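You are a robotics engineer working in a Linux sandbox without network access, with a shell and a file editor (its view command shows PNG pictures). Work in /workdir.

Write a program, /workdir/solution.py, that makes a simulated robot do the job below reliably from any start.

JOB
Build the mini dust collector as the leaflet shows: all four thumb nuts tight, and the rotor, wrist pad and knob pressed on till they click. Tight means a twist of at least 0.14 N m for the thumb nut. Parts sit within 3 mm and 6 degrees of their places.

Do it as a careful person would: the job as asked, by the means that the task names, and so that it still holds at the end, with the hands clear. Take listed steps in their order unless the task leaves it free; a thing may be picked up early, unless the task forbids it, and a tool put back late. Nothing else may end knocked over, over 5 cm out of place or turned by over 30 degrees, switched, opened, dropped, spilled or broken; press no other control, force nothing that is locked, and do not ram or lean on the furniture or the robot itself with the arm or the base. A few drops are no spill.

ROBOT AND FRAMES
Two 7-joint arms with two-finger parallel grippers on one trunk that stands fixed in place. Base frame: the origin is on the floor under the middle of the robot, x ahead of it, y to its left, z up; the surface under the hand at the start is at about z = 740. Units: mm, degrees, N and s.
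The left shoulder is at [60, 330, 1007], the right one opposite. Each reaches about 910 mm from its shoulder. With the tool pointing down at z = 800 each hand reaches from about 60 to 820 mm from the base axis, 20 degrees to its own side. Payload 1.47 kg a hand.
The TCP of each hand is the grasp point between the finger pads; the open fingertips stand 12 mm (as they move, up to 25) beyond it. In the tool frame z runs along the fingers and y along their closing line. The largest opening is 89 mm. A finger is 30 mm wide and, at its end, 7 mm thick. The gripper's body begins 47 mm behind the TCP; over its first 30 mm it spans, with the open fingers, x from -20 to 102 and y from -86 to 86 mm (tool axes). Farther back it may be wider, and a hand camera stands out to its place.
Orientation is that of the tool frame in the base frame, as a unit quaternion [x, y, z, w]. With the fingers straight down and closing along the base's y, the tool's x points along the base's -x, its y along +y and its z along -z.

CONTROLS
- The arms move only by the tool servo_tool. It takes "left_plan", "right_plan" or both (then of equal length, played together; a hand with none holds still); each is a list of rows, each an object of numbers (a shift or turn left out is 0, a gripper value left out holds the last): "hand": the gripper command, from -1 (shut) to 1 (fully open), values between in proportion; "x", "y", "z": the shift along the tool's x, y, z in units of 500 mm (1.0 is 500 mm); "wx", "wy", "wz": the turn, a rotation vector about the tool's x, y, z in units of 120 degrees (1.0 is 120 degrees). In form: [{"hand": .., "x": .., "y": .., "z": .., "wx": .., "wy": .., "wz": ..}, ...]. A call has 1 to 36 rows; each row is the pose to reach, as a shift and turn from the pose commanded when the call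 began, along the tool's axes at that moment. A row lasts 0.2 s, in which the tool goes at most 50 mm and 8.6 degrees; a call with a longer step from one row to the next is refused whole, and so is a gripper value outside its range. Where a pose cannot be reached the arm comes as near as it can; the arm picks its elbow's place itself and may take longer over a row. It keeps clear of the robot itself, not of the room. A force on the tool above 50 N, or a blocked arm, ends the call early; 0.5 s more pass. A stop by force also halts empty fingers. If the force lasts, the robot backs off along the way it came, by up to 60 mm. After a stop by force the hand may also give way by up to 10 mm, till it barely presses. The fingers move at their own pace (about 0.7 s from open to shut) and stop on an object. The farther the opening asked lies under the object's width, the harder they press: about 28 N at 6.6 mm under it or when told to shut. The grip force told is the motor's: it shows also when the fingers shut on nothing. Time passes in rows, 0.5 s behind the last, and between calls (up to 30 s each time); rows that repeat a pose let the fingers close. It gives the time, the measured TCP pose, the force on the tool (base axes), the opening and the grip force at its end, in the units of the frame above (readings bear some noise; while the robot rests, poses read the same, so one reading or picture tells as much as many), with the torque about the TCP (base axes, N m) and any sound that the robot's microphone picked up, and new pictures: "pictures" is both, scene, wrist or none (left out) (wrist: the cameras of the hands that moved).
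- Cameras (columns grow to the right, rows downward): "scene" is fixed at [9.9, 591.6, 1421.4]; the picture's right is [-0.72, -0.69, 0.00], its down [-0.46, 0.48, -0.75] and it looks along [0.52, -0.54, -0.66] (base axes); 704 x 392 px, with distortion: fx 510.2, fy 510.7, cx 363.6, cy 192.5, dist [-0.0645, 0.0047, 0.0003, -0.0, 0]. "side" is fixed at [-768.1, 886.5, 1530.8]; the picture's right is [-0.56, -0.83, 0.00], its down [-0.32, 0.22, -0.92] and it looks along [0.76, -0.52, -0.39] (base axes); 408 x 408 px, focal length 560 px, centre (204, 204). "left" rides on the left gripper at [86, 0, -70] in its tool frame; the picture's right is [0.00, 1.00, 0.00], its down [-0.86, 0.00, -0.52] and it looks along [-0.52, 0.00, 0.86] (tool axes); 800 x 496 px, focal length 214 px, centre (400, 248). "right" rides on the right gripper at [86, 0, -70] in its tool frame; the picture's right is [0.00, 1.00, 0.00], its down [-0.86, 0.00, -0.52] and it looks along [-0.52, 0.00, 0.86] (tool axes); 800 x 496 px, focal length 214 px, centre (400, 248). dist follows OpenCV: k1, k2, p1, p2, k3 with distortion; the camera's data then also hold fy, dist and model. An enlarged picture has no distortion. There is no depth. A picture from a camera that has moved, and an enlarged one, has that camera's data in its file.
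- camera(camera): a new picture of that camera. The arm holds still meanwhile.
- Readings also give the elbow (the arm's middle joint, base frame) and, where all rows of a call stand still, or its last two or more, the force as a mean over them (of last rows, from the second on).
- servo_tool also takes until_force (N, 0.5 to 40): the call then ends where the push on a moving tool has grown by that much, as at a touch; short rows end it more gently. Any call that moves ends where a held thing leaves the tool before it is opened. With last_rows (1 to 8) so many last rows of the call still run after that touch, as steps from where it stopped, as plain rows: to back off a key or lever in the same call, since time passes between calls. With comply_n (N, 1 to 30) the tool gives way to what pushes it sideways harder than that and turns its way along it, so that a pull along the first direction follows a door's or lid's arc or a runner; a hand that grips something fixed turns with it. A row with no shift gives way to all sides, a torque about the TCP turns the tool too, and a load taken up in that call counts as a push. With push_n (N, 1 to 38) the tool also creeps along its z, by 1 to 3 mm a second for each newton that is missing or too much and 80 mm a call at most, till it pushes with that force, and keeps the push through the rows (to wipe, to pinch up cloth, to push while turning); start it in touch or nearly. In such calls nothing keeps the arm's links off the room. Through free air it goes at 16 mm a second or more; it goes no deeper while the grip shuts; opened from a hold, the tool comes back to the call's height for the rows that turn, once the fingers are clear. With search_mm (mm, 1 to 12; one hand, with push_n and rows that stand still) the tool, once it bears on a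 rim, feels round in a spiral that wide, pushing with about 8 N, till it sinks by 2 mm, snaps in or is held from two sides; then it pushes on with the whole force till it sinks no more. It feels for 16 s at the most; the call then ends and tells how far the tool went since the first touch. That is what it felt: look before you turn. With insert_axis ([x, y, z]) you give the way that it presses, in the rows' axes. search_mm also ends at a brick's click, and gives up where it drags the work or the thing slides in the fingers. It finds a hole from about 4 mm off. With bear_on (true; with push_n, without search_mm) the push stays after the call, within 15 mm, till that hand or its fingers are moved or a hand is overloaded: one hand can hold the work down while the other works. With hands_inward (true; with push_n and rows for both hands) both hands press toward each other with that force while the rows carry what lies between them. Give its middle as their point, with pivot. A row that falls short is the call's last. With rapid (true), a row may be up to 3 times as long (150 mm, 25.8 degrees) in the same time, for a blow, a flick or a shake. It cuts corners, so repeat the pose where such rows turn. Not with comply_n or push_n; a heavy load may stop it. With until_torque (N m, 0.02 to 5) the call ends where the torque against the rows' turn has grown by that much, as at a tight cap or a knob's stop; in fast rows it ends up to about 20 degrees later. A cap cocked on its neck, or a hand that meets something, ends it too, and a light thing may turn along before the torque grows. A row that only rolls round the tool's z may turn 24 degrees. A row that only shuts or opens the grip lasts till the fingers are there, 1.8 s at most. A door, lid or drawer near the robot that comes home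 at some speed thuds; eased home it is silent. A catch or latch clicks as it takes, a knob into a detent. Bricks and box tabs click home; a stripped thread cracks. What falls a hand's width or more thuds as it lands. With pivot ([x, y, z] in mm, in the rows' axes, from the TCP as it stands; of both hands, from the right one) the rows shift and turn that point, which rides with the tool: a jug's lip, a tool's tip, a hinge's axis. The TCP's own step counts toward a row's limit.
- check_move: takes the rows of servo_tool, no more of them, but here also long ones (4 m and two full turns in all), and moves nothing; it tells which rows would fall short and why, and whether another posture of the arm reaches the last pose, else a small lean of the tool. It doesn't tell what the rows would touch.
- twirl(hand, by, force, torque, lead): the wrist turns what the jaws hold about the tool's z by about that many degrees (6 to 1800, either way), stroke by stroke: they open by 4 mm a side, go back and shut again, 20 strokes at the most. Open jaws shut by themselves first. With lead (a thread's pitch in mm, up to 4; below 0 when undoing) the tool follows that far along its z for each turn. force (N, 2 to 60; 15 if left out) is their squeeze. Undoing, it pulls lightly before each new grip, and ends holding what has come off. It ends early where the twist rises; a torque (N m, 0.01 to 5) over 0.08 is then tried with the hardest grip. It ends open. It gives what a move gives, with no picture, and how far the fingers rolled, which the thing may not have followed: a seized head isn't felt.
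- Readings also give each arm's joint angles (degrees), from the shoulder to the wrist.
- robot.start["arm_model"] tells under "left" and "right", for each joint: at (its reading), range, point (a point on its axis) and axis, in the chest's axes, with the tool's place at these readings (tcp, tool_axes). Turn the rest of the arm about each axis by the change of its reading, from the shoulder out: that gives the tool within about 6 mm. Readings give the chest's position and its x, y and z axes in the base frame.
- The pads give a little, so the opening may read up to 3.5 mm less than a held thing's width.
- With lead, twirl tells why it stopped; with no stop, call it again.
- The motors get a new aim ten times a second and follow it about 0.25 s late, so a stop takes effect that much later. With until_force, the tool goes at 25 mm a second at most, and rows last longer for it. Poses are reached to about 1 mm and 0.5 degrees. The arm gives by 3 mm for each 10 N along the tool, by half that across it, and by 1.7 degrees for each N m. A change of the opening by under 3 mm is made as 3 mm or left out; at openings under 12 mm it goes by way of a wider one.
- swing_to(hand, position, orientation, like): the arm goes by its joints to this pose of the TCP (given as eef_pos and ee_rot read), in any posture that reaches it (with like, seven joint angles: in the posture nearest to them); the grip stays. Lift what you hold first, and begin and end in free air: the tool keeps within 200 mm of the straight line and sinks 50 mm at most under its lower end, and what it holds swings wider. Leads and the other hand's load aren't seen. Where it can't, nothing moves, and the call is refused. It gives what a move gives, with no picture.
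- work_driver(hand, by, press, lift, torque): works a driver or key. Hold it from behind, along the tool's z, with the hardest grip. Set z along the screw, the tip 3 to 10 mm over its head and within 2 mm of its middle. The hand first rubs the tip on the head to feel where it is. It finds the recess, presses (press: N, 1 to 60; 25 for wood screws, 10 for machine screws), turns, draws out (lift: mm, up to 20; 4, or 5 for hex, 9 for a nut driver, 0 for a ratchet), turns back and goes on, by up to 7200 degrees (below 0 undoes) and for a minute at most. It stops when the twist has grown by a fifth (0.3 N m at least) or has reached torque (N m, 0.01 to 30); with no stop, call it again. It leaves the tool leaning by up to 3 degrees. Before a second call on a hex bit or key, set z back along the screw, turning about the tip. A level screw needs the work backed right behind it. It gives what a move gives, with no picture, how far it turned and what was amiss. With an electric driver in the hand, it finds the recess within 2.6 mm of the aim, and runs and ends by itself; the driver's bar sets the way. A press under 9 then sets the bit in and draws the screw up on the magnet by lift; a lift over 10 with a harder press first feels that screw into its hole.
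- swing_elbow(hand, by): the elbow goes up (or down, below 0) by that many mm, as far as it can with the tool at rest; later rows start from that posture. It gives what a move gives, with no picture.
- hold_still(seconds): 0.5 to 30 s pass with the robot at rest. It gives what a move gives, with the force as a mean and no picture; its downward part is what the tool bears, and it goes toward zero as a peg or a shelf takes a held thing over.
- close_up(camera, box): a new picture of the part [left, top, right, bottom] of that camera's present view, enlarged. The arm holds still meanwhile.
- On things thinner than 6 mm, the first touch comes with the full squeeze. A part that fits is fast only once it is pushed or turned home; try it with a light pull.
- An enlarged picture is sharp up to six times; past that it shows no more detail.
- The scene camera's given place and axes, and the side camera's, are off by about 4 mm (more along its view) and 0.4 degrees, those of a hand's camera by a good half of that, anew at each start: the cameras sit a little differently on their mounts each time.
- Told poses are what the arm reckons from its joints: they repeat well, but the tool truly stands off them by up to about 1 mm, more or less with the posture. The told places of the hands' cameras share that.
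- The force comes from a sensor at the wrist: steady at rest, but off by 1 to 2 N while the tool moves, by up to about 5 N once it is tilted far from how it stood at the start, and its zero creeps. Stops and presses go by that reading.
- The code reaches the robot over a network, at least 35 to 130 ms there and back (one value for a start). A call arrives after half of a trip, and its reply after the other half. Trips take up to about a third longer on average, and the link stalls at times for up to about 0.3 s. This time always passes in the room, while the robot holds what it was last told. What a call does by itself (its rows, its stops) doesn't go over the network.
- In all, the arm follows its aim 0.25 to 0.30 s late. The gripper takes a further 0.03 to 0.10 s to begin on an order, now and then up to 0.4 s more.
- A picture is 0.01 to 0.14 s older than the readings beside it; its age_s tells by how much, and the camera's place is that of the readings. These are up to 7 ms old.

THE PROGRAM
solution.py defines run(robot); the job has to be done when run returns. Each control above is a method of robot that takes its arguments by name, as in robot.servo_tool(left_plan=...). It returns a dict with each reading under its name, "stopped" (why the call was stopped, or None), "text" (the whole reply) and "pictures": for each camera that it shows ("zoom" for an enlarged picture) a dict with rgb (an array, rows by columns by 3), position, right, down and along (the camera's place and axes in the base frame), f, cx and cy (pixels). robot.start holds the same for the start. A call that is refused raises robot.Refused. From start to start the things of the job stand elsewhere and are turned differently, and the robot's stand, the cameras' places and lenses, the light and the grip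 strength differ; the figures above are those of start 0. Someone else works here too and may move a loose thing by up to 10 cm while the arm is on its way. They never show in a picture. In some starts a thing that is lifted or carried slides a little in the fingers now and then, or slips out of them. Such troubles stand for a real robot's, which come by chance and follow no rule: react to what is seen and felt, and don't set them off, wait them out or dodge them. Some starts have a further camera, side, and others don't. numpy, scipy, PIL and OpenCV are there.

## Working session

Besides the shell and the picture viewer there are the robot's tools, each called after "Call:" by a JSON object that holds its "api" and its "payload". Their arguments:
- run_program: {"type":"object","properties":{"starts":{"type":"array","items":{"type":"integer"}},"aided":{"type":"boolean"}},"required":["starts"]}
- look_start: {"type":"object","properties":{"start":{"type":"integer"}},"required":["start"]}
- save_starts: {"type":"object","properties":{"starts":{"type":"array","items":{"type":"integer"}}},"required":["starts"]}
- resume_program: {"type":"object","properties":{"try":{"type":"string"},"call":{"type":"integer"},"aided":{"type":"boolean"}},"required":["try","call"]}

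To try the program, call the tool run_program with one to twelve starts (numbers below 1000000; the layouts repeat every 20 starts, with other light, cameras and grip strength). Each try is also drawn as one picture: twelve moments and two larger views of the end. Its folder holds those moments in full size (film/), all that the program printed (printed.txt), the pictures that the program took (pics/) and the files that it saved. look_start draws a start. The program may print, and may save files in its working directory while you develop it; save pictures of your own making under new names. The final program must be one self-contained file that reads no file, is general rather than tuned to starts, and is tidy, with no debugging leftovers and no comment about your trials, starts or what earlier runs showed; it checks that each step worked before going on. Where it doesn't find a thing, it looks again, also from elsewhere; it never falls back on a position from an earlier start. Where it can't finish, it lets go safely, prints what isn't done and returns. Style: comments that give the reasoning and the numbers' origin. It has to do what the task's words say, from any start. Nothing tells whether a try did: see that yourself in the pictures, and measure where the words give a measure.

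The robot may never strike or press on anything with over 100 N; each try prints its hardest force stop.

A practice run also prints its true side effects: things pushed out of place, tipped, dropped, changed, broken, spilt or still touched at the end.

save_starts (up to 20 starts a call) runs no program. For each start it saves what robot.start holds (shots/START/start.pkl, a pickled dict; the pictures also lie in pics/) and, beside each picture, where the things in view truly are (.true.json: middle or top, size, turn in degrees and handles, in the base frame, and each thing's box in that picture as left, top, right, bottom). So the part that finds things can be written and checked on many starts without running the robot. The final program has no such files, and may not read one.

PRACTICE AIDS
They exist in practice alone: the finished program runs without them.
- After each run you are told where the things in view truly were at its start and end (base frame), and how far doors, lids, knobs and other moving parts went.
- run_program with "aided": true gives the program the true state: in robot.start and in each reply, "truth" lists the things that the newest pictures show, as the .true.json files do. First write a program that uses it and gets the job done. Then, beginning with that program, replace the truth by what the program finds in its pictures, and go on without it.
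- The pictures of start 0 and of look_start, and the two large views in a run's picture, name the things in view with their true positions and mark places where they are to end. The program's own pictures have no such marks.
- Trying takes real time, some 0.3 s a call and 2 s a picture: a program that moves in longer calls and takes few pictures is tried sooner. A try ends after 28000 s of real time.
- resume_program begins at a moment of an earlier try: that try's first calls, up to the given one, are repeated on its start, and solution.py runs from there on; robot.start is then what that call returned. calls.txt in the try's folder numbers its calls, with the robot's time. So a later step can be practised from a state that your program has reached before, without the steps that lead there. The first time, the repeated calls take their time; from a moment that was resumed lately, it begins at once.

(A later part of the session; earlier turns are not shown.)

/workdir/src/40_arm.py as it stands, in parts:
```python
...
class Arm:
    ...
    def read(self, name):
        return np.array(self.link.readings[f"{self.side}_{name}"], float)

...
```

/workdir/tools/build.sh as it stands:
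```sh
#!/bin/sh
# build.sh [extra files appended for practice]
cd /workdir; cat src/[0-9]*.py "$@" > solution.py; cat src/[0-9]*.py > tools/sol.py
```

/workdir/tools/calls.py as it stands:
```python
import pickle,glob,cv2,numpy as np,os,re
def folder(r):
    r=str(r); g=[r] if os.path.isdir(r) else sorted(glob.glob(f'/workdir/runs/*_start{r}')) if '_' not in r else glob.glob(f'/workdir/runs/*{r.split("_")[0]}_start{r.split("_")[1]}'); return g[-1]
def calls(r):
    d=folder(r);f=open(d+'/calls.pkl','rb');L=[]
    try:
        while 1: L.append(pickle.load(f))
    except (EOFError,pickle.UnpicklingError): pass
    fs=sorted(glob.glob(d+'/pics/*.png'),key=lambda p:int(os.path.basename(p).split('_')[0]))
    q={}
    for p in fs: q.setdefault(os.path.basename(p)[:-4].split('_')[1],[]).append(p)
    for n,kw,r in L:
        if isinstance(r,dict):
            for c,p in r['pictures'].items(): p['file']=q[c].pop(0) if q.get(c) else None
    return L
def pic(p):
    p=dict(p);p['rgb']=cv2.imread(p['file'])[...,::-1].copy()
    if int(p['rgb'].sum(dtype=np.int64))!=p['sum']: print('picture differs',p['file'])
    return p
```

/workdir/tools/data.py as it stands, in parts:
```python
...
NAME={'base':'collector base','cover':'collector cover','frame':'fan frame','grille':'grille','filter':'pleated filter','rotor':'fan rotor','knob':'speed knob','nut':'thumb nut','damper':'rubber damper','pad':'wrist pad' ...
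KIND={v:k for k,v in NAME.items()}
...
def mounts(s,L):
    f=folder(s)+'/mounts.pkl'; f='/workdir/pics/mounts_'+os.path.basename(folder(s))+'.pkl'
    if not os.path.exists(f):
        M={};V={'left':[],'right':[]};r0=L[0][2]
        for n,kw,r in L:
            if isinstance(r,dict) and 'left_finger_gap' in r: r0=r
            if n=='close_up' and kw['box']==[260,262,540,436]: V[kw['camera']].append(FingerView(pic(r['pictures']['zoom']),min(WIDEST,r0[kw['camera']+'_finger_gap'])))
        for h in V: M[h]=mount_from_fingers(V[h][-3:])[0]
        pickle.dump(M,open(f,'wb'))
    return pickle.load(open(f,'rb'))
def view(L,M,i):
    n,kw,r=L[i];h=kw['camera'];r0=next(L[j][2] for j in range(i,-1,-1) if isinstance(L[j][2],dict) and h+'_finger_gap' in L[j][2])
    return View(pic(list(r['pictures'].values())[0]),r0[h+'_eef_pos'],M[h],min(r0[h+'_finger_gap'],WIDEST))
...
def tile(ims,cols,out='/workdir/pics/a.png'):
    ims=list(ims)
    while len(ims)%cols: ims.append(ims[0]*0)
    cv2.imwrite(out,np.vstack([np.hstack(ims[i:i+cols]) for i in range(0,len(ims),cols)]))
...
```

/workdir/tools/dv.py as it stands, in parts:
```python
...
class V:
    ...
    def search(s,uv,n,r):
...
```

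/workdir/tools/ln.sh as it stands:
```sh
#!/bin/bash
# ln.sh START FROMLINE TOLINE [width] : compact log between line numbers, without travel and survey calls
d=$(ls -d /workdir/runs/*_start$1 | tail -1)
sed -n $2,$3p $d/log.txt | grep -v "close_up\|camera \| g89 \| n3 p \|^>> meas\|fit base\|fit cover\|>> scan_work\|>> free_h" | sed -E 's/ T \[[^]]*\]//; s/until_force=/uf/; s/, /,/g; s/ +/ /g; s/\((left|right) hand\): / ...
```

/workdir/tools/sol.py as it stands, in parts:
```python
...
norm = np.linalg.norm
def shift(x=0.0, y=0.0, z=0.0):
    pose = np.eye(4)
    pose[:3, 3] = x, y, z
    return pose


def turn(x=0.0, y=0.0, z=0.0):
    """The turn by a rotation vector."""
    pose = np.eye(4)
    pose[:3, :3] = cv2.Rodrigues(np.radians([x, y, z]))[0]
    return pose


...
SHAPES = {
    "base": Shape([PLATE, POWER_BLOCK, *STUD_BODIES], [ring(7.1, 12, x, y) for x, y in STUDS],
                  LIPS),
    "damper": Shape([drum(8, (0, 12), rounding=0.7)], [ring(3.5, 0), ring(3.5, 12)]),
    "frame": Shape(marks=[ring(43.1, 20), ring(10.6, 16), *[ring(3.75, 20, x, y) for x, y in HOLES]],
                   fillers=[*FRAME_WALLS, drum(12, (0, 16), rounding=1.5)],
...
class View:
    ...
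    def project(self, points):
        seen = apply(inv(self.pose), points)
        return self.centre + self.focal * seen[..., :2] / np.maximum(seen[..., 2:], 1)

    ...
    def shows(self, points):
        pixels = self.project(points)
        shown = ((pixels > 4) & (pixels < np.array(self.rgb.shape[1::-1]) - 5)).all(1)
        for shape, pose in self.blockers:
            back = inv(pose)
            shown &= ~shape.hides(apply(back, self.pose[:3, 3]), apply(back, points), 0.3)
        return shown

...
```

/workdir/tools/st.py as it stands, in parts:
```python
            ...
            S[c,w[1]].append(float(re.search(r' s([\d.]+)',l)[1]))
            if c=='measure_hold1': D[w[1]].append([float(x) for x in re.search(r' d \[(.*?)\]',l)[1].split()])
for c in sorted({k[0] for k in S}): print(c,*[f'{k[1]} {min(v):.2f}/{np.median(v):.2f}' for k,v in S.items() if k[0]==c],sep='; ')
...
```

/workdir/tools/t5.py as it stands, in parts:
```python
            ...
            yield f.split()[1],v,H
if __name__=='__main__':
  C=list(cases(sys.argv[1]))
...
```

```bash
cd /workdir; sh tools/ln.sh 225 768 1042 150 | grep -v 'g32\|n1[01] \|g0 ' | grep -v '^#' | tail -42; sh tools/ln.sh 225 1020 1042 170 | tail -8
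```

```text
TRUE nut [571.0,223.0,752.0] y96.0 t158 [740.0,764.0] [511.0,40.0,751.0] y-178.0 t90 [738.0,764.0] [541.0,310.0,754.0] y-90.0 t0 [746.0,762.0] [513.0,
>> fit thumb nut 2 cpu121
>> scan nut cpu121
 locate nut [541.46 309.59 745.88] y0.3 t0.0 moved 0.7 s0.84 R[ 0. -0. 0.3]
 locate knob [578.37 285.39 745.69] y-4.5 t0.0 moved 0.8 s0.99 R[ 0. 0. -4.5]
>> scan nut cpu122
 locate nut [571.23 227.9 740.8 ] y-87.8 t22.9 moved 6.1 s0.87 R[ 18.7 16.9 -86.2]
>> scan nut cpu123
 locate nut [511.01 48.46 751.06] y-88.2 t89.4 moved 13.2 s0.88 R[ 66.2 71.5 -70.2]
>> take_hold nut left cost0.7 p0 o0 open36 [541.46 309.59 774.44] y124.0 t180.0 cpu125
 fit nut [541.27 309.61 745.9 ] y-116.0 t0.3 d [-0.22 -0. 0.03] [ 0.2 -0.2 0. ] s0.98 n163 R[ 0.3 0. -116. ]
>> set_in left thumb nut 2 cpu125
 fit nut [595.1 4.01 805.09] y-87.5 t0.2 d [-0.25 -0.06 0.02] [-0.1 -0.1 -0. ] s0.96 n163 R[ -0.3 0. -87.5]
 fit nut [594.84 4.19 804.81] y-87.5 t0.3 d [-0.54 -0.08 0.3 ] [-0. -0.3 -0. ] s0.95 n163 R[ -0.2 0.3 -87.5]
<< hold nut [-0.45 -0.04 29.01] [0.1 0.1 0. ] foot on work [-40.87 62.67 65.44]
 fit nut [595.91 4.81 789.78] y-87.4 t0.1 d [-0.25 0.02 0.01] [ 0. -0. -0.] s0.96 n163 R[ 0.1 0. -87.4]
 fit nut [595.82 4.86 789.68] y-87.4 t0.1 d [-0.34 0.01 0.11] [ 0. -0. -0.] s0.93 n163 R[ 0.1 0.1 -87.4]
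<< hold nut [-0.7 -0.02 29.02] [0.1 0.1 0. ] foot on work [-41.68 63.15 50.27]
>> inspect left thumb nut 2 nut cpu126
 fit nut [596.18 4.57 790.1 ] y-87.6 t0.6 d [ 0.07 -0.11 0.23] [ 0.5 -0.3 -0.1] s0.88 n326 R[ 0.6 0.2 -87.6]
<< inspect 6.229
>> tighten thumb nut 2 nut cpu126
>> twist left cpu127
<< twist 0.23
>> inspect left thumb nut 2 nut cpu127
 fit nut [596.15 4.3 784.03] y-87.9 t0.3 d [ 0.08 -0.16 0.13] [ 0.3 -0.1 -0. ] s0.87 n326 R[ 0.3 0.2 -87.9]
<< inspect 0.132
>> fit thumb nut 3 cpu127
>> take_hold nut left cost2.3 p0 o0 open36 [570.88 215.61 769.88] y88.4 t157.1 cpu128
 fit nut [571. 226.61 740.62] y-91.5 t22.5 d [-0.21 -0.24 -0.16] [-0.4 0.1 0.2] s0.90 n163 R[ 17.9 17.6 -90.2]
>> set_in left thumb nut 3 cpu128
 fit nut [516.42 -81.33 805.47] y-43.0 t0.9 d [0.05 0.03 0.02] [-0.3 0.5 -0. ] s0.91 n163 R[ -0.6 -0.6 -43. ]
 fit nut [515.83 -80.64 804.62] y-43.0 t0.3 d [-0.78 -0.03 0.87] [-0.1 -0.1 -0. ] s0.91 n163 R[ -0.2 -0.2 -43. ]
<< hold nut [ 0.22 0.08 31.13] [ 0.3 -0.5 0. ] foot on work [ 41.41 -19.58 65.57]
 fit nut [516.93 -81.24 780.45] y-43.0 t0.4 d [-0.04 0.04 0.02] [-0.2 -0. 0. ] s0.89 n163 R[ -0.3 -0.3 -43. ]
 fit nut [516.32 -80.46 779.58] y-43.0 t0.4 d [-0.92 -0.07 0.9 ] [ 0.2 -0.7 -0. ] s0.91 n148 R[ 0.3 0.3 -43. ]
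<< hold nut [ 0.18 0.14 31.15] [ 0.5 -0.4 0. ] foot on work [ 41.9 -18.71 40.6 ]
>> inspect left thumb nut 3 nut cpu129
 fit nut [516.72 -80.64 780.51] y-42.9 t1.0 d [-0.01 0.36 -1.38] [ 0.6 -0.8 0. ] s0.78 n326 R[ 0.9 -0.5 -42.9]
<< inspect -3.379
>> tighten thumb nut 3 nut cpu129
!! TROUBLE tighten it did not get tight
#674 l n11 until_torque=0.07 p [517.0,-81.0,812.7] y17.9 t0.1 q-93 F [1.0,-0.1,-0.6] gap 21.1 27.3
#675 l n2 g32 p [516.9,-81.1,812.7] y17.9 t0.1 q-93 F [0.7,-0.1,-0.6] gap 31.6 0.0
#676 l n11 p [516.4,-81.0,813.0] y-102.0 t0.3 q127 F [0.6,-0.5,-0.1] gap 31.6 0.0
#677 l n2 g0 p [516.4,-81.3,812.2] y-102.1 t0.3 q127 F [0.7,-0.5,-0.3] gap 21.1 27.9
#678 l n11 until_torque=0.07 p [516.3,-81.4,812.4] y17.9 t0.2 q-93 F [0.7,-0.5,-0.2] gap 21.1 28.2
#679 l n2 g32 p [516.3,-81.5,812.4] y17.9 t0.2 q-93 F [0.6,-0.6,-0.3] gap 31.6 0.0
#680 l n11 p [516.5,-81.2,812.6] y-101.9 t0.1 q128 F [0.9,-0.5,-0.1] gap 31.6 0.0
!! TROUBLE tighten it did not get tight
```

```bash
cd /workdir; sh tools/ln.sh 239 176 187 170; sh tools/ln.sh 239 388 403 170; sh tools/ln.sh 239 425 622 170 | grep -A6 'take_hold damper' | grep -v 'uf4\|--\|g30\|g28'
```

```text
>> take_hold damper right cost4.4 p-15 o-11 open28 [333.33 147.37 772.21] y179.6 t164.5 cpu48
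#112 r n20 g28 p [332.3,147.3,857.2] y179.8 t15.7 q88 F [-0.3,0.2,-0.2] gap 27.6 0.1
#113 r n14 uf4 p [332.2,146.9,791.4] y179.7 t15.6 q94 F [0.0,0.1,-0.4] gap 27.6 0.0
 fit damper [330.03 143.94 744.27] y179.6 t30.5 d [-0.25 -0.45 0. ] [0. 0. 0.] s0.09 n98 R[-47.3 0.2 173.3]
!! TROUBLE take_hold the damper is no longer where it was
 fit damper [528.7 -95.41 750.98] y111.2 t0.4 d [ 0.4 -0.15 0.47] [ 0.1 0.3 -0. ] s0.88 n156 R[ 0.4 0.1 111.2]
<< inspect -0.53
>> fit damper 3 cpu74
>> take_hold damper right cost10.7 p90 o0 open26 [430.25 119.41 772.74] y-134.3 t179.3 cpu76
#230 r n12 g26 p [429.5,119.6,854.5] y-134.2 t0.6 q15 F [-0.4,0.3,-0.4] gap 25.6 0.1
#231 r n14 uf4 p [429.7,119.6,785.5] y-134.2 t0.6 q17 F [-0.4,0.3,-0.2] gap 25.6 0.0
 fit damper [426.75 123.38 747.2 ] y-44.5 t89.7 d [-0.45 -0.01 0.02] [ 0.3 0.3 -0.2] s0.96 n109 R[ 34.7 84.7 -34.9]
#235 r n6 uf3 p [430.7,119.0,772.2] y-134.7 t0.1 q17 F [-0.8,0.4,-0.5] gap 25.6 0.0
#236 r n5 g13 p [430.6,118.9,772.1] y-134.2 t0.6 q17 F [-0.3,0.5,-0.4] gap 12.8 0.2
!! TROUBLE take_hold the fingers did not close on the damper
>> take_hold damper left cost11.6 p90 o0 open26 [430.33 119.08 772.99] y45.9 t179.9 cpu91
#259 l n20 g26 p [391.0,153.1,853.2] y109.4 t0.3 q-39 F [0.3,-1.3,0.6] gap 25.6 0.1
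#260 l n9 g26 p [430.7,119.1,853.6] y45.9 t0.1 q-106 F [-0.3,-1.1,0.4] gap 26.0 0.2
 fit damper [426.25 123.37 747.56] y135.8 t89.9 d [0.18 0.15 0.11] [ 0. 0. -0.2] s0.92 n115 R[101.2 -41.2 101.4]
#264 l n6 uf3 p [430.6,119.1,771.8] y45.4 t0.1 q-115 F [-0.1,-1.2,0.8] gap 25.6 0.0
#265 l n5 g13 p [430.9,119.2,772.0] y45.5 t0.2 q-115 F [0.0,-1.1,0.7] gap 12.8 0.1
>> take_hold damper right cost14.6 p90 o0 open26 [430.45 119.16 772.48] y-134.4 t179.8 cpu105
#289 l n19 p [330.5,559.9,1000.7] y-19.7 t0.2 q145 F [-0.1,-1.3,0.6] gap 88.4 0.1
#290 r n20 g26 p [388.4,-169.3,884.0] y138.2 t0.2 q68 F [-0.4,0.7,-0.3] gap 26.4 0.1
#291 r n15 g26 p [430.5,118.9,853.3] y-134.6 t0.3 q9 F [-0.4,0.4,-0.4] gap 26.4 0.1
 fit damper [426.33 123.12 747.03] y135.6 t90.0 d [ 0.11 -0.19 0.07] [0.1 0.1 0. ] s0.96 n110 R[101.3 -41.3 101.2]
#294 r n6 uf3 p [430.8,119.2,772.1] y-134.2 t0.2 q10 F [-0.3,0.6,0.0] gap 26.4 0.2
>> take_hold damper right cost10.6 p90 o0 open26 [430.45 119.16 772.48] y-134.4 t179.8 cpu108
#296 r n4 g26 p [430.1,119.3,853.5] y-134.7 t0.4 q10 F [-0.3,0.5,-0.4] gap 26.4 0.1
 fit damper [426.52 123.22 747.01] y135.4 t90.0 d [ 0.28 -0.11 0.05] [ 0.1 0.1 -0.2] s0.95 n109 R[101.1 -41.5 101.1]
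#302 r n6 uf3 p [430.9,118.8,771.3] y-134.2 t0.1 q10 F [-0.4,0.5,-0.4] gap 26.4 0.1
#303 r n5 g13 p [430.9,118.8,771.4] y-134.7 t0.1 q11 F [-0.4,0.5,-0.5] gap 12.4 0.1
!! TROUBLE take_hold the fingers did not close on the damper
>> take_hold damper left cost11.6 p90 o0 open26 [430.68 119.4 772.71] y45.4 t179.7 cpu122
#327 l n12 g26 p [430.6,119.0,852.7] y45.3 t0.5 q-59 F [0.7,-0.9,0.2] gap 26.4 0.1
 fit damper [434.8 114.99 747.35] y135.6 t89.7 d [-0.06 -0.3 0.18] [-0. -0. 0.1] s0.89 n115 R[-100.9 41.2 101.4]
#330 l n6 uf3 p [430.2,119.0,771.7] y45.3 t0.1 q-56 F [0.5,-1.1,0.5] gap 26.4 0.1
#331 l n5 g13 p [430.2,119.1,771.7] y45.8 t0.1 q-56 F [0.8,-1.0,0.8] gap 13.2 0.1
!! TROUBLE take_hold the fingers did not close on the damper
>> take_hold damper left cost14.3 p90 o0 open26 [430.68 118.97 772.57] y45.1 t179.9 cpu136
#358 l n20 g26 p [391.0,152.8,852.9] y108.8 t0.5 q-18 F [0.0,-1.5,0.2] gap 26.0 0.1
#359 l n9 g26 p [431.0,118.6,852.2] y45.0 t0.2 q-72 F [0.0,-1.7,0.6] gap 26.0 0.2
 fit damper [435. 115.17 747.2 ] y135.5 t89.8 d [0.08 0.38 0.17] [0. 0. 0.4] s0.93 n114 R[-101. 41.3 101.3]
#363 l n6 uf3 p [431.0,119.2,771.7] y45.5 t0.1 q-65 F [0.0,-1.3,0.6] gap 26.0 0.1
#364 l n5 g13 p [430.9,119.3,771.5] y45.5 t0.4 q-65 F [0.1,-1.5,0.8] gap 12.8 0.0
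```

```bash
cd /workdir; sh tools/ln.sh 230 560 726 150 | grep -A40 'take_hold damper' | tail -42 | cut -c1-140 | head -34; sh tools/ln.sh 230 600 726 170 | grep 'foot on'
```

```text
<< hold damper [-0.88 -0.14 26.36] [-0.8 -0.4 -0. ] foot on work [41.47 63.6 51.2 ]
<< hold damper [-0.86 -0.12 26.34] [-0.9 -0.5 -0. ] foot on work [41.34 63.47 56.92]
<< hold damper [-0.4 -0.07 23.39] [-1. -1.9 -0. ] foot on work [40.83 62.95 54.08]
<< hold damper [-0.37 -0.09 23.38] [-1.1 -2. -0. ] foot on work [40.99 61.98 56.28]
<< hold damper [-0.91 -0.13 23.37] [-1.2 -1.6 -0. ] foot on work [41.09 63.46 51.93]
<< hold damper [-0.91 -0.14 23.36] [-1.3 -1.5 -0. ] foot on work [41.6 63.2 56.64]
<< hold damper [-0.75 -0.09 21.21] [-1.2 -1.5 -0. ] foot on work [41.82 63.74 53.69]
<< hold damper [-0.75 -0.06 21.2 ] [-1.2 -1.6 -0. ] foot on work [42.04 63.87 57.3 ]
<< hold damper [-1.55 -0.18 21.17] [-0.9 -2.2 0. ] foot on work [40.08 62.97 50.74]
<< hold damper [-1.51 -0.19 21.15] [-0.7 -2.4 0. ] foot on work [40.77 61.77 56.46]
<< hold damper [-1.58 -0.19 21.13] [-0.5 -2.5 0. ] foot on work [41.48 63.48 51.52]
<< hold damper [-1.55 -0.18 21.11] [-0.5 -2.5 0.1] foot on work [41.68 63.43 57.34]
<< hold damper [-1.7 -0.19 21.09] [-0.5 -2.6 0.1] foot on work [41.75 61.4 51.56]
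<< hold damper [-1.68 -0.18 21.07] [-0.5 -2.6 0.1] foot on work [41.93 61.23 56.98]
<< hold damper [-1.67 -0.16 21.05] [-0.4 -2.5 0.1] foot on work [39.94 64.87 51.31]
```

```bash
cd /workdir; grep -n 'take_hold damper' runs/017_start230/log.txt | cut -c1-120; n=$(grep -n 'take_hold damper' runs/017_start230/log.txt | awk -F: '$1<726{n=$1}END{print n}'); sh tools/ln.sh 230 $n 726 150 | grep -v 'fit damper' | head -36; grep -n 'CORR' runs/017_start230/log.txt; sed -n "$n,726p" runs/017_start230/log.txt | grep 'fit base' | cut -c1-110
```

```text
115:>> take_hold damper left cost1.0 p0 o0 open30 [560.92 158.54 772.22] y-158.3 t180.0 cpu26
184:>> take_hold damper left cost1.0 p0 o0 open30 [513.69 198.14 772.41] y80.7 t180.0 cpu43
331:>> take_hold damper right cost1.5 p0 o0 open28 [465.7  134.37 766.13] y-163.6 t180.0 cpu83
412:>> take_hold damper left cost2.5 p0 o0 open23 [676.23 146.73 772.51] y-147.6 t180.0 cpu101
455:>> take_hold damper left cost2.8 p0 o9 open28 [467.7  238.48 766.07] y164.6 t180.0 cpu105
502:>> take_hold damper right cost7.1 p-30 o-11 open23 [516.7  119.61 768.37] y137.6 t124.8 cpu109
559:>> take_hold damper right cost1.5 p0 o0 open28 [510.43 -53.23 771.52] y-91.8 t180.0 cpu113
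779:>> take_hold damper right cost3.2 p0 o0 open28 [510.33 -54.04 771.85] y-102.5 t180.0 cpu128
>> take_hold damper right cost1.5 p0 o0 open28 [510.43 -53.23 771.52] y-91.8 t180.0 cpu113
#336 r n10 g28 p [509.7,-52.7,853.0] y-91.9 t0.1 q-66 F [0.0,0.5,-0.7] gap 27.5 0.0
#337 r n14 uf4 p [510.3,-53.4,786.7] y-91.9 t0.1 q-71 F [-0.2,0.9,-0.1] gap 27.5 0.1
#339 r n6 uf3 p [510.7,-53.8,772.5] y-91.5 t0.1 q-72 F [0.3,0.5,-0.2] gap 27.5 0.1
#340 r n5 g13 p [510.7,-53.9,772.6] y-91.5 t0.1 q-72 F [0.3,0.3,-0.3] gap 14.7 4.8
>> set_in right damper 4 cpu113
#341 r n20 p [673.9,-128.8,796.7] y-146.4 t0.1 q-34 F [0.0,0.8,-0.2] gap 14.3 5.1
#342 r n11 p [585.0,-194.3,834.3] y-169.8 t0.3 q-18 F [0.3,0.3,-0.1] gap 14.3 3.8
<< hold damper [ 0.39 -0.01 26.44] [-0.1 -0.1 -0. ] foot on work [41.89 63.16 65.82]
#345 r n2 uf4 p [585.3,-193.4,826.1] y-169.8 t0.2 q-19 F [0.0,0.7,-0.6] gap 14.3 4.7
#346 r n18 uf3 p [585.4,-193.5,820.5] y-169.8 t0.2 q-19 F [0.4,0.2,-0.1] gap 14.3 4.7 STOP row 5 touch
#347 r n14 uf5 p [585.5,-193.5,820.3] y-169.8 t0.2 q-19 F [0.2,0.7,-0.2] gap 14.3 4.3 STOP row 4 touch
<< hold damper [-0.56 -0.08 26.4 ] [-0.5 -0.4 -0. ] foot on work [41.28 62.67 51.86]
#349 r n2 uf8 p [585.2,-193.5,825.0] y-169.8 t0.2 q-19 F [0.2,0.5,-0.4] gap 14.3 4.3
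<< hold damper [-0.54 -0.12 26.39] [-0.6 -0.4 -0. ] foot on work [41.25 62.38 56.58]
#352 r n1 uf4 p [585.9,-192.4,825.6] y-169.8 t1.0 q-18 F [0.3,0.4,-0.1] gap 14.3 5.3
#355 r n17 uf3 p [586.5,-193.4,819.7] y-169.8 t0.8 q-19 F [0.2,0.2,0.3] gap 14.3 4.3 STOP row 6 touch
#356 r n13 uf5 p [586.7,-193.3,819.6] y-169.8 t0.9 q-19 F [0.3,0.3,-0.6] gap 14.3 4.2 STOP row 3 touch
<< hold damper [-0.88 -0.14 26.36] [-0.8 -0.4 -0. ] foot on work [41.47 63.6 51.2 ]
#358 r n2 uf8 p [586.5,-193.2,825.3] y-169.8 t0.8 q-19 F [0.3,0.4,-0.5] gap 14.3 4.7
<< hold damper [-0.86 -0.12 26.34] [-0.9 -0.5 -0. ] foot on work [41.34 63.47 56.92]
#361 r n1 uf4 p [585.5,-193.6,824.8] y-169.9 t1.0 q-18 F [0.1,0.6,-0.2] gap 14.3 4.2
#363 r n17 uf3 p [585.8,-193.4,819.6] y-169.8 t1.0 q-19 F [0.4,0.5,0.1] gap 14.3 4.3 STOP row 6 touch
#364 r n13 uf5 p [585.8,-192.7,819.5] y-169.8 t1.0 q-19 F [0.0,0.3,-0.1] gap 14.1 3.5 STOP row 4 touch
<< hold damper [-0.4 -0.07 23.39] [-1. -1.9 -0. ] foot on work [40.83 62.95 54.08]
#366 r n1 uf8 p [584.8,-192.8,821.7] y-169.8 t1.0 q-19 F [0.3,0.4,-0.4] gap 14.1 3.6
<< hold damper [-0.37 -0.09 23.38] [-1.1 -2. -0. ] foot on work [40.99 61.98 56.28]
#369 r n1 uf4 p [587.1,-192.9,822.5] y-169.9 t2.2 q-18 F [0.4,0.4,-0.7] gap 14.1 3.9
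#370 r n17 uf3 p [587.2,-192.7,817.5] y-169.8 t2.1 q-19 F [0.2,0.3,-0.5] gap 14.1 3.8 STOP row 6 touch
#371 r n14 uf5 p [587.2,-192.7,817.3] y-169.8 t2.1 q-19 F [0.4,0.6,-0.6] gap 14.1 3.8 STOP row 3 touch
<< hold damper [-0.91 -0.13 23.37] [-1.2 -1.6 -0. ] foot on work [41.09 63.46 51.93]
#373 r n2 uf8 p [586.9,-193.2,822.0] y-169.9 t2.1 q-18 F [0.1,0.5,-0.2] gap 14.1 3.5
<< hold damper [-0.91 -0.14 23.36] [-1.3 -1.5 -0. ] foot on work [41.6 63.2 56.64]
#376 r n1 uf4 p [587.0,-193.1,822.0] y-169.8 t2.1 q-18 F [0.0,0.3,-0.1] gap 14.1 3.8
#379 r n17 uf3 p [587.1,-193.5,817.0] y-169.8 t2.1 q-19 F [-0.3,0.4,0.0] gap 14.1 3.8 STOP row 6 touch
#380 r n14 uf5 p [587.2,-193.5,816.9] y-169.8 t2.1 q-19 F [0.1,0.7,-0.4] gap 14.1 3.6 STOP row 4 touch
52:CORR right -0.6059004088309621
73:CORR right -1.00755930844673
86:CORR left -0.4183478721972733
   fit base [ 525.66 -146.57  740.94] y-95.2 t0.0 d [-0.25  0.49 -0.09] [-0.  -0.  -0.4] s0.41 n311 R[ -0.   -
   fit base [ 526.26 -146.76  741.06] y-95.2 t0.0 d [0.35 0.31 0.03] [-0.   0.  -0.3] s0.40 n302 R[ -0.   -0. 
   fit base [ 526.23 -146.37  741.06] y-95.0 t0.0 d [0.32 0.69 0.03] [-0.   0.  -0.1] s0.40 n299 R[ -0.  -0. -
   fit base [ 526.06 -146.41  741.07] y-95.2 t0.0 d [0.16 0.65 0.04] [-0.   0.  -0.3] s0.38 n300 R[ -0.   -0. 
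   fit base [ 526.4  -146.95  741.21] y-95.2 t0.0 d [0.5  0.11 0.18] [-0.   0.  -0.4] s0.38 n297 R[ -0.   -0. 
   fit base [ 526.55 -146.81  741.39] y-95.3 t0.0 d [0.64 0.25 0.36] [-0.   0.  -0.5] s0.41 n294 R[ -0.    0. 
   fit base [ 526.36 -146.56  741.21] y-95.2 t0.0 d [0.45 0.5  0.18] [-0.   0.  -0.3] s0.41 n296 R[ -0.   -0. 
   fit base [ 526.52 -146.9   741.37] y-95.2 t0.0 d [0.61 0.16 0.34] [-0.   0.  -0.4] s0.40 n293 R[ -0.    0. 
   fit base [ 526.44 -146.91  741.26] y-95.2 t0.0 d [0.53 0.15 0.23] [-0.   0.  -0.3] s0.39 n296 R[ -0.   -0. 
```

```bash
cd /workdir; python - <<'E'
import glob,re,collections,numpy as np
D=collections.defaultdict(list)
for f in glob.glob('runs/01[347]_*/log.txt'):
    L=open(f).read().split('\n');step=None
    for i,l in enumerate(L):
        if l.startswith('>> set_in'): step=re.sub(r' \d','',' '.join(l.split()[3:-1]))
        elif l.startswith('>> ') and not l.startswith('>> meas'): step=None
        if step and l.startswith('   fit') and L[i-2].startswith('<< hold'):
            D[step].append((float(re.search(r' s(\d\.\d+)',l)[1]),f[5:8]+f[14:17]+':'+str(i+1)))
for k,v in D.items(): v.sort(); print(k,len(v),'med',v[len(v)//2][0],[x for x in v if '230' not in x[1]][:5])
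E
```

```text
damper 100 med 0.75 [(0.63, '014213:125'), (0.64, '014202:164'), (0.64, '014203:154'), (0.65, '017231:265'), (0.66, '017226:248')]
fan frame 18 med 0.86 [(0.74, '017238:751'), (0.76, '014202:335'), (0.81, '014201:265'), (0.82, '014213:286'), (0.83, '017232:528')]
thumb nut 57 med 0.83 [(0.58, '013200:451'), (0.64, '014202:607'), (0.65, '013215:694'), (0.67, '014202:737'), (0.67, '017238:982')]
rotor 16 med 0.88 [(0.63, '017231:1080'), (0.7, '013215:961'), (0.71, '014202:867'), (0.74, '014207:935'), (0.74, '014214:966')]
cover 14 med 0.98 [(0.85, '017224:1246'), (0.94, '013215:1047'), (0.94, '017232:1166'), (0.95, '017231:1237'), (0.96, '013200:878')]
filter 14 med 0.99 [(0.95, '013215:1089'), (0.95, '017224:1397'), (0.97, '014201:888'), (0.98, '014213:1026'), (0.98, '014214:1088')]
grille 13 med 1.0 [(0.97, '013200:965'), (0.97, '013215:1134'), (0.99, '014207:1149'), (0.99, '014217:935'), (0.99, '017224:1650')]
knob 10 med 1.0 [(0.8, '013215:1186'), (0.9, '014201:981'), (0.94, '014202:1079'), (0.95, '014208:1512'), (0.99, '014214:1184')]
wrist pad 10 med 0.99 [(0.93, '014201:1042'), (0.96, '017239:2821'), (0.97, '013200:1123'), (0.98, '014214:1248'), (0.99, '013215:1280')]
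```

```bash
cd /workdir; sh tools/ln.sh 238 207 285 150 | grep -v '^#\|fit damper' | cut -c1-200; echo; sh tools/ln.sh 225 1305 1319 150; sh tools/ln.sh 225 1340 1367 150 | grep -v '^#\|find';  sh tools/ln.sh 226 1095 1146 150 | grep -v '^#\|find [^n]'
```

```text
 find knob [578. 336. 754.]
TRUE damper [526.0,57.0,756.0] y-128.0 t90 [746.0,767.0] [430.0,268.0,747.0] y174.0 t90 [737.0,758.0] [476.0,327.0,752.0] y138.0 t0 [746.0,758.0] [537
>> scan damper cpu59
 locate damper [537.14 270.68 739.44] y133.4 t0.0 moved 1.7 s1.00 R[ -0. 0. 133.4]
 locate nut [540.06 310.9 745.58] y2.9 t0.0 moved 1.2 s0.80 R[0. 0. 2.9]
>> scan damper cpu60
 locate damper [529.85 53.87 755.95] y139.3 t80.6 moved 7.5 s0.77 R[-93. 41.1 114.2]
>> scan damper cpu60
 locate damper [429.67 261.89 747.02] y83.4 t91.0 moved 7.3 s0.84 R[-66.8 70.8 61.5]
>> scan damper cpu61
 locate damper [476.27 326.67 745.41] y3.6 t0.0 moved 5.6 s0.96 R[-0. -0. 3.6]
 locate nut [495.94 311.23 745.64] y140.0 t0.0 moved 0.9 s0.88 R[ 0. -0. 140.]
 locate nut [495.99 359.34 745.62] y140.2 t0.0 moved 1.4 s0.84 R[ 0. -0. 140.2]
>> take_hold damper left cost3.8 p0 o0 open30 [537.14 270.68 771.53] y115.3 t180.0 cpu66
>> set_in left damper 1 cpu66
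<< hold damper [-0.53 -0.1 31.19] [ 0. -0.1 0. ] foot on work [-41.47 -19.05 65.91]
<< hold damper [-0.57 -0.09 31.19] [0.1 0.3 0. ] foot on work [-41.79 -19.14 31.58]
>> inspect left damper 1 damper cpu66
<< inspect 11.084
!! TROUBLE fit it is not down in its place

>> fit thumb nut 4 cpu151
>> scan nut cpu151
 locate nut [510.98 48.38 751.35] y-87.8 t90.0 moved 14.1 s0.91 R[ 72.3 63. -60.1]
>> take_hold nut left cost5.9 p75 o9 open34 [511.22 42.28 771.61] y92.2 t165.0 cpu155
#914 l n20 g34 p [503.0,38.8,855.8] y114.6 t13.0 q-13 F [1.4,-1.1,-0.6] gap 34.1 0.1
#915 l n4 g34 p [511.1,42.1,855.6] y92.3 t14.9 q-31 F [1.6,-1.3,0.2] gap 34.1 0.0
#916 l n13 uf4 p [511.1,42.0,794.8] y92.5 t14.9 q-28 F [1.8,-1.3,0.0] gap 34.1 0.0
 fit nut [507.98 45.38 751.35] y-87.8 t90.0 d [0. 0. 0.] [-0. 0. -0.] s0.00 n0 R[ 67.6 70.3 -67.6]
!! TROUBLE take_hold the nut is no longer where it was
>> fit thumb nut 4 cpu164
>> scan nut cpu164
 locate nut [511.13 47.97 749.7 ] y-89.2 t90.0 moved 10.7 s0.77 R[ 69.8 68. -66.9]
>> take_hold nut right cost7.5 p-75 o-11 open34 [511.19 43.78 770.48] y-89.2 t165.0 cpu166
 fit nut [510.9 47.97 749.84] y-89.1 t90.2 d [-0.22 0. 0.12] [0.1 0. 0.1] s0.76 n160 R[ 68.7 69.8 -68.5]
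>> put_down right cpu166
!! TROUBLE put_down the right arm was stopped: it fell short
 fit nut [ 517.15 -149.3 783.45] y-49.7 t0.7 d [-0.08 0.01 -0.12] [ 0.5 -0.6 -0. ] s0.84 n326 R[ 0.7 -0.3 -49.7]
<< inspect -0.123
>> fit thumb nut 4 cpu143
!! TROUBLE fit there is no way to pick it up
thumb nut 4: there is no way to pick it up
>> take_stock cpu143
 find nut [530. -32. 748.]
>> fit thumb nut 4 cpu153
>> scan nut cpu153
 locate nut [528.27 -41.6 752. ] y80.6 t82.4 moved 15.5 s0.63 R[-55.4 69.5 67.4]
>> take_hold nut left cost6.8 p-30 o-11 open34 [531.73 -21.61 775.2 ] y80.2 t127.6 cpu155
 fit nut [527.25 -43.76 752.02] y80.3 t82.4 d [-0.03 -0.15 0.01] [-0. -0. 0.1] s0.34 n176 R[-57. 67.6 65.1]
!! TROUBLE take_hold the nut is no longer where it was
thumb nut 4: the nut is no longer where it was
```

```bash
cd /workdir; python - <<'E'
import glob,re
for f in sorted(glob.glob('runs/01[2347]_*/log.txt')):
    L=open(f).read().split('\n')
    for i,l in enumerate(L):
        if l.startswith('#') and 'left the tool' in l or 'TROUBLE' in l and 'slipped' in l:
            j=max(k for k in range(i) if L[k].startswith('>> take_hold'))
            g=[k for k in range(j,i) if L[k].startswith('#') and re.search(r' n\d g(0|13) ',L[k])]
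            p=lambda s:re.search(r' p (\[.*?\])',s)[1] if ' p [' in s else ''
            print(f[5:17],L[j].split()[2],L[g[-1]].split()[1],p(L[g[-1]]),'->',l.split()[1],p(l),re.findall(r' n\d+ |row \d+',l))
E
```

```text
012_start215 damper 298.7s [408.2, 191.8, 772.5] -> 310.7s [439.6, -89.2, 814.2] [' n8 ', 'row 8']Traceback (most recent call last):
  File "<stdin>", line 9, in <module>
IndexError: list index out of range
```

```bash
cd /workdir; cat > tools/slips.py <<'E'
import glob,re,sys
for f in sorted(glob.glob(f'/workdir/runs/{sys.argv[1]}_*/log.txt')):
    L=open(f).read().split('\n')
    for i,l in enumerate(L):
        if l.startswith('#') and 'left the tool' in l or 'TROUBLE' in l and 'slipped' in l:
            j=max(k for k in range(i) if L[k].startswith('>> take_hold'))
            g=[k for k in range(j,i) if L[k].startswith('#') and re.search(r' n\d g(0|1\d) ',L[k])] or [j]
            p=lambda s:re.search(r' p (\[.*?\])',s)[1] if ' p [' in s else ''
            print(f.split('/')[3],i+1,L[j].split()[2],L[g[-1]].split()[1],p(L[g[-1]]),'->',l.split()[1],p(l),*re.findall(r' n\d+ |row \d+',l))
E
python tools/slips.py '01[2347]'
```

```text
012_start215 204 damper 298.7s [408.2, 191.8, 772.5] -> 310.7s [439.6, -89.2, 814.2]  n8  row 8
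013_start215 145 damper take_hold  -> 160.4s [407.4, 192.0, 773.1]  n2  row 2
014_start202 276 frame 284.4s [669.8, 39.1, 775.0] -> 286.0s [651.5, 13.4, 808.1]  n15  row 4
014_start203 184 damper 205.2s [483.0, 260.7, 767.0] -> 210.6s [466.1, -121.3, 833.2]  n3  row 1
014_start207 114 damper take_hold  -> 148.6s [450.0, 284.0, 773.8]  n2  row 2
014_start207 1045 filter 1306.3s [433.7, -447.9, 774.8] -> 1308.2s [455.1, -359.4, 806.8]  n20  row 7
014_start207 1273 pad 1545.0s [583.3, 271.3, 775.1] -> 1547.3s [529.3, 146.2, 806.4]  n20  row 9
014_start208 111 damper 144.5s [480.5, 184.8, 772.4] -> 146.9s [493.8, 53.6, 810.4]  n15  row 9
014_start208 784 nut 996.6s [546.0, 259.3, 775.1] -> 999.9s [398.4, 74.8, 806.4]  n20  row 14
014_start208 1181 filter 1512.5s [446.6, -514.5, 775.2] -> 1515.2s [481.0, -347.2, 811.9]  n20  row 11
014_start208 1407 grille 1760.0s [607.3, -514.7, 774.7] -> 1761.6s [598.8, -467.9, 813.5]  n20  row 5
014_start214 274 damper take_hold  -> 346.9s [566.9, 517.4, 767.0]  n2  row 2
014_start214 276 damper 346.9s [566.9, 517.4, 767.0] -> 348.4s [566.6, 517.4, 809.8]  n20  row 4
014_start217 220 damper take_hold  -> 230.8s [591.3, 228.4, 769.3]  n2  row 2
014_start217 976 knob 1144.2s [720.0, 354.4, 770.3] -> 1148.8s [572.5, 63.7, 862.0]  n20  row 20
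014_start219 351 damper take_hold  -> 534.9s [361.4, 267.0, 768.1]  n2  row 2
017_start224 403 damper 493.9s [457.5, 162.6, 768.7] -> 500.8s [445.2, 204.8, 783.5]  n3  row 3
017_start224 464 frame 554.4s [580.7, 76.0, 775.8] -> 556.0s [596.1, 39.5, 834.8]  n11  row 5
017_start224 1282 filter 1493.9s [410.8, -481.7, 775.0] -> 1496.0s [485.2, -378.9, 798.5]  n20  row 8
017_start229 376 damper take_hold  -> 427.6s [575.7, -124.9, 765.9]  n5  row 5
017_start231 1274 filter 1540.4s [348.3, -463.9, 775.6] -> 1547.1s [521.7, -176.0, 853.0]  n7  row 7
017_start239 744 frame 880.8s [535.1, 5.4, 775.6] -> 882.1s [515.5, -24.5, 807.2]  n12  row 5
017_start239 2124 cover 2807.2s [375.0, -315.3, 817.6] -> 2809.2s [339.5, -247.8, 890.6]  n18  row 7
```

```bash
cd /workdir; export PYTHONPATH=$PYTHONPATH:tools; cat > tools/pl.py <<'E'
"""pl.py START:LINE ... : the last close-up before each log line (+k for an earlier one)"""
import sys
from data import *
ims=[]
for a in sys.argv[2:]:
    s,l,*k=a.split(':');ls=open(folder(s)+'/log.txt').read().split('\n')[:int(l)]
    i=[int(x.split()[0][1:]) for x in ls if ' close_up ' in x][-1-int((k or[0])[0])]
    im=cv2.imread(calls(s)[i][2]['pictures']['zoom']['file']);im=np.uint8(255*(im/255.)**.7);z=int(sys.argv[1]);f=z/max(im.shape[:2]);im=cv2.resize(im,None,fx=f,fy=f,interpolation=cv2.INTER_AREA)
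    o=np.zeros((z,z,3),np.uint8);o[:im.shape[0],:im.shape[1]]=im[:z,:z];cv2.putText(o,f'{s} #{i}',(5,15),0,.5,(0,255,255));ims.append(o)
tile(ims,min(len(ims),1500//int(sys.argv[1])))
E
python tools/pl.py 370 238:1274 238:1274:1 226:1135 238:222 238:1445 229:546 239:1897 226:1326
```

```text
(no output)
```

View /workdir/pics/a.png

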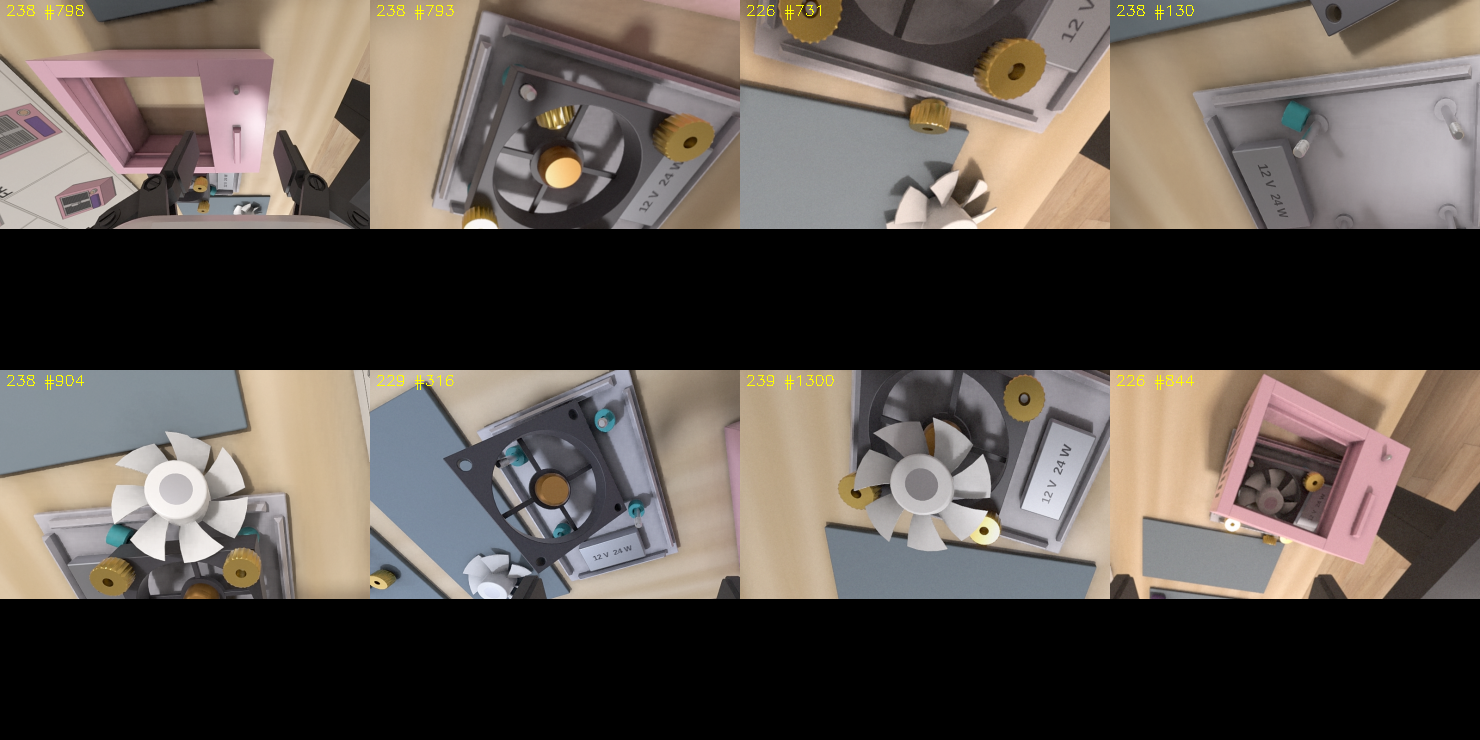

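```bash
cd /workdir; export PYTHONPATH=$PYTHONPATH:tools; cat > tools/ev.py <<'E'
"""events(run glob): drops with the survey after them and the truth"""
from data import *
def tpose(t): return shift(*t['centre'])@turn(z=t['yaw'])@shift(*-SHAPES[KIND[t['name']]].middle)
def events(g):
    for d in sorted(glob.glob(f'/workdir/runs/{g}')):
        ls=open(d+'/log.txt').read().split('\n');L=None
        for i,l in enumerate(ls):
            if l.startswith('TRUE'):
                if L is None: L=calls(d);M=mounts(d,L)
                num=lambda x:int(x.split()[0][1:]);k=l.split()[1]
                j=max(a for a in range(i) if ls[a].startswith('>> take_stock'))
                cams=[num(x) for x in ls[j:i] if re.match(r'#\d+ camera (left|right)',x)][:6]
                last=next(x for x in ls[j::-1] if re.match(r'#\d+ [\d.]+s',x) and ' p [' in x);at=np.array(eval(re.search(r' p (\[.*?\])',last)[1]))
                n=max(num(x) for x in ls[j:i] if x.startswith('#'));T=[t for t in L[n][2]['truth'] if t['name'] in KIND]
                j0=max(a for a in range(j) if ls[a].startswith('>> take_hold'));n0=min(num(x) for x in ls[j0:] if ' close_up' in x);T0=[t for t in L[n0][2]['truth'] if t['name']==NAME[k]]
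                C=[t for t in T if t['name']==NAME[k]]
                if not C: continue
                t=max(C,key=lambda t:min([norm(np.subtract(t['centre'],u['centre'])) for u in T0]+[99])-norm(t['centre']-at)/100)
                e=next((a for a in range(i+1,len(ls)) if ls[a].startswith(('>> take_hold','>> take_stock'))),len(ls));z=[num(x) for x in ls[i:e] if ' close_up' in x]
                yield dict(id=f'{d.split("start")[1]}:{i+1}',d=d,kind=k,t=t,T=T,at=at,L=L,M=M,cams=cams,zooms=z,found=[x for x in ls[j:i] if x.startswith('   find '+k)][:1])
def best_pair(e):
    P=[[view(e['L'],e['M'],i) for i in e['zooms'][a:a+2]] for a in range(0,len(e['zooms'])-1,2)];c=np.array(e['t']['centre'])
    P=[p for p in P if all(v.shows(c[None])[0] for v in p)]
    return (P[-1] if e['kind'] not in('nut','damper') else min(P,key=lambda p:norm(p[0].project(c)-[400,248]))) if P else None
if __name__=='__main__':
    for e in events(sys.argv[1]):
        f=[np.array([float(x) for x in m.split()]) for m in re.findall(r'\[(.*?)\]',e['found'][0])] if e['found'] else []
        d=min(((x-e['t']['centre']) for x in f),key=norm,default=None)
        if d is None or norm(d)>5: print(e['id'],e['kind'],e['t']['centre'],'t',e['t']['tilt'],'from hand',round(norm((e['at']-e['t']['centre'])[:2])),'find err',d)
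E
sh tools/build.sh; python tools/ev.py '017_*'
```

```text
224:1460 grille [568.0, -219.0, 748.0] t 0 from hand 46 find err [-40. 151.  75.]
224:1544 grille [567.0, -227.0, 748.0] t 0 from hand 47 find err [-40. 158.  75.]
225:1653 cover [473.0, -139.0, 802.0] t 20 from hand 98 find err [  0.  -1. -16.]
226:693 nut [529.0, -35.0, 755.0] t 57 from hand 34 find err [ 1.  3. -7.]
226:1310 cover [534.0, -150.0, 807.0] t 26 from hand 73 find err [  2.   8. -15.]
229:533 frame [588.0, -5.0, 786.0] t 36 from hand 19 find err [ 1. -2. -7.]
231:334 frame [530.0, 64.0, 765.0] t 11 from hand 40 find err [ 1.  1. -6.]
232:255 damper [543.0, 82.0, 752.0] t 0 from hand 1 find err [-1. -2.  5.]
232:489 frame [614.0, 317.0, 762.0] t 13 from hand 36 find err [ 0.  0. -9.]
232:1409 grille [657.0, -253.0, 748.0] t 0 from hand 10 find err [-123.  193.   65.]
238:209 damper [476.0, 327.0, 752.0] t 0 from hand 32 find err [ 0. -1.  5.]
238:1404 rotor [590.0, 88.0, 774.0] t 37 from hand 40 find err [ 2.  5. -8.]
238:1595 cover [567.0, 74.0, 804.0] t 16 from hand 99 find err [  1.   4. -18.]
239:1181 nut [407.0, 30.0, 782.0] t 0 from hand 37 find err [-11.   4. -28.]
239:1892 rotor [482.0, -109.0, 801.0] t 25 from hand 20 find err [-1. -3. -4.]
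239:1972 rotor [482.0, -112.0, 801.0] t 25 from hand 17 find err [ -30. -712.  -47.]
239:2248 filter [476.0, -153.0, 820.0] t 10 from hand 23 find err [ 0.  1. -8.]
239:2710 pad [361.0, 32.0, 754.0] t 0 from hand 10 find err [-3.  1. -4.]
```

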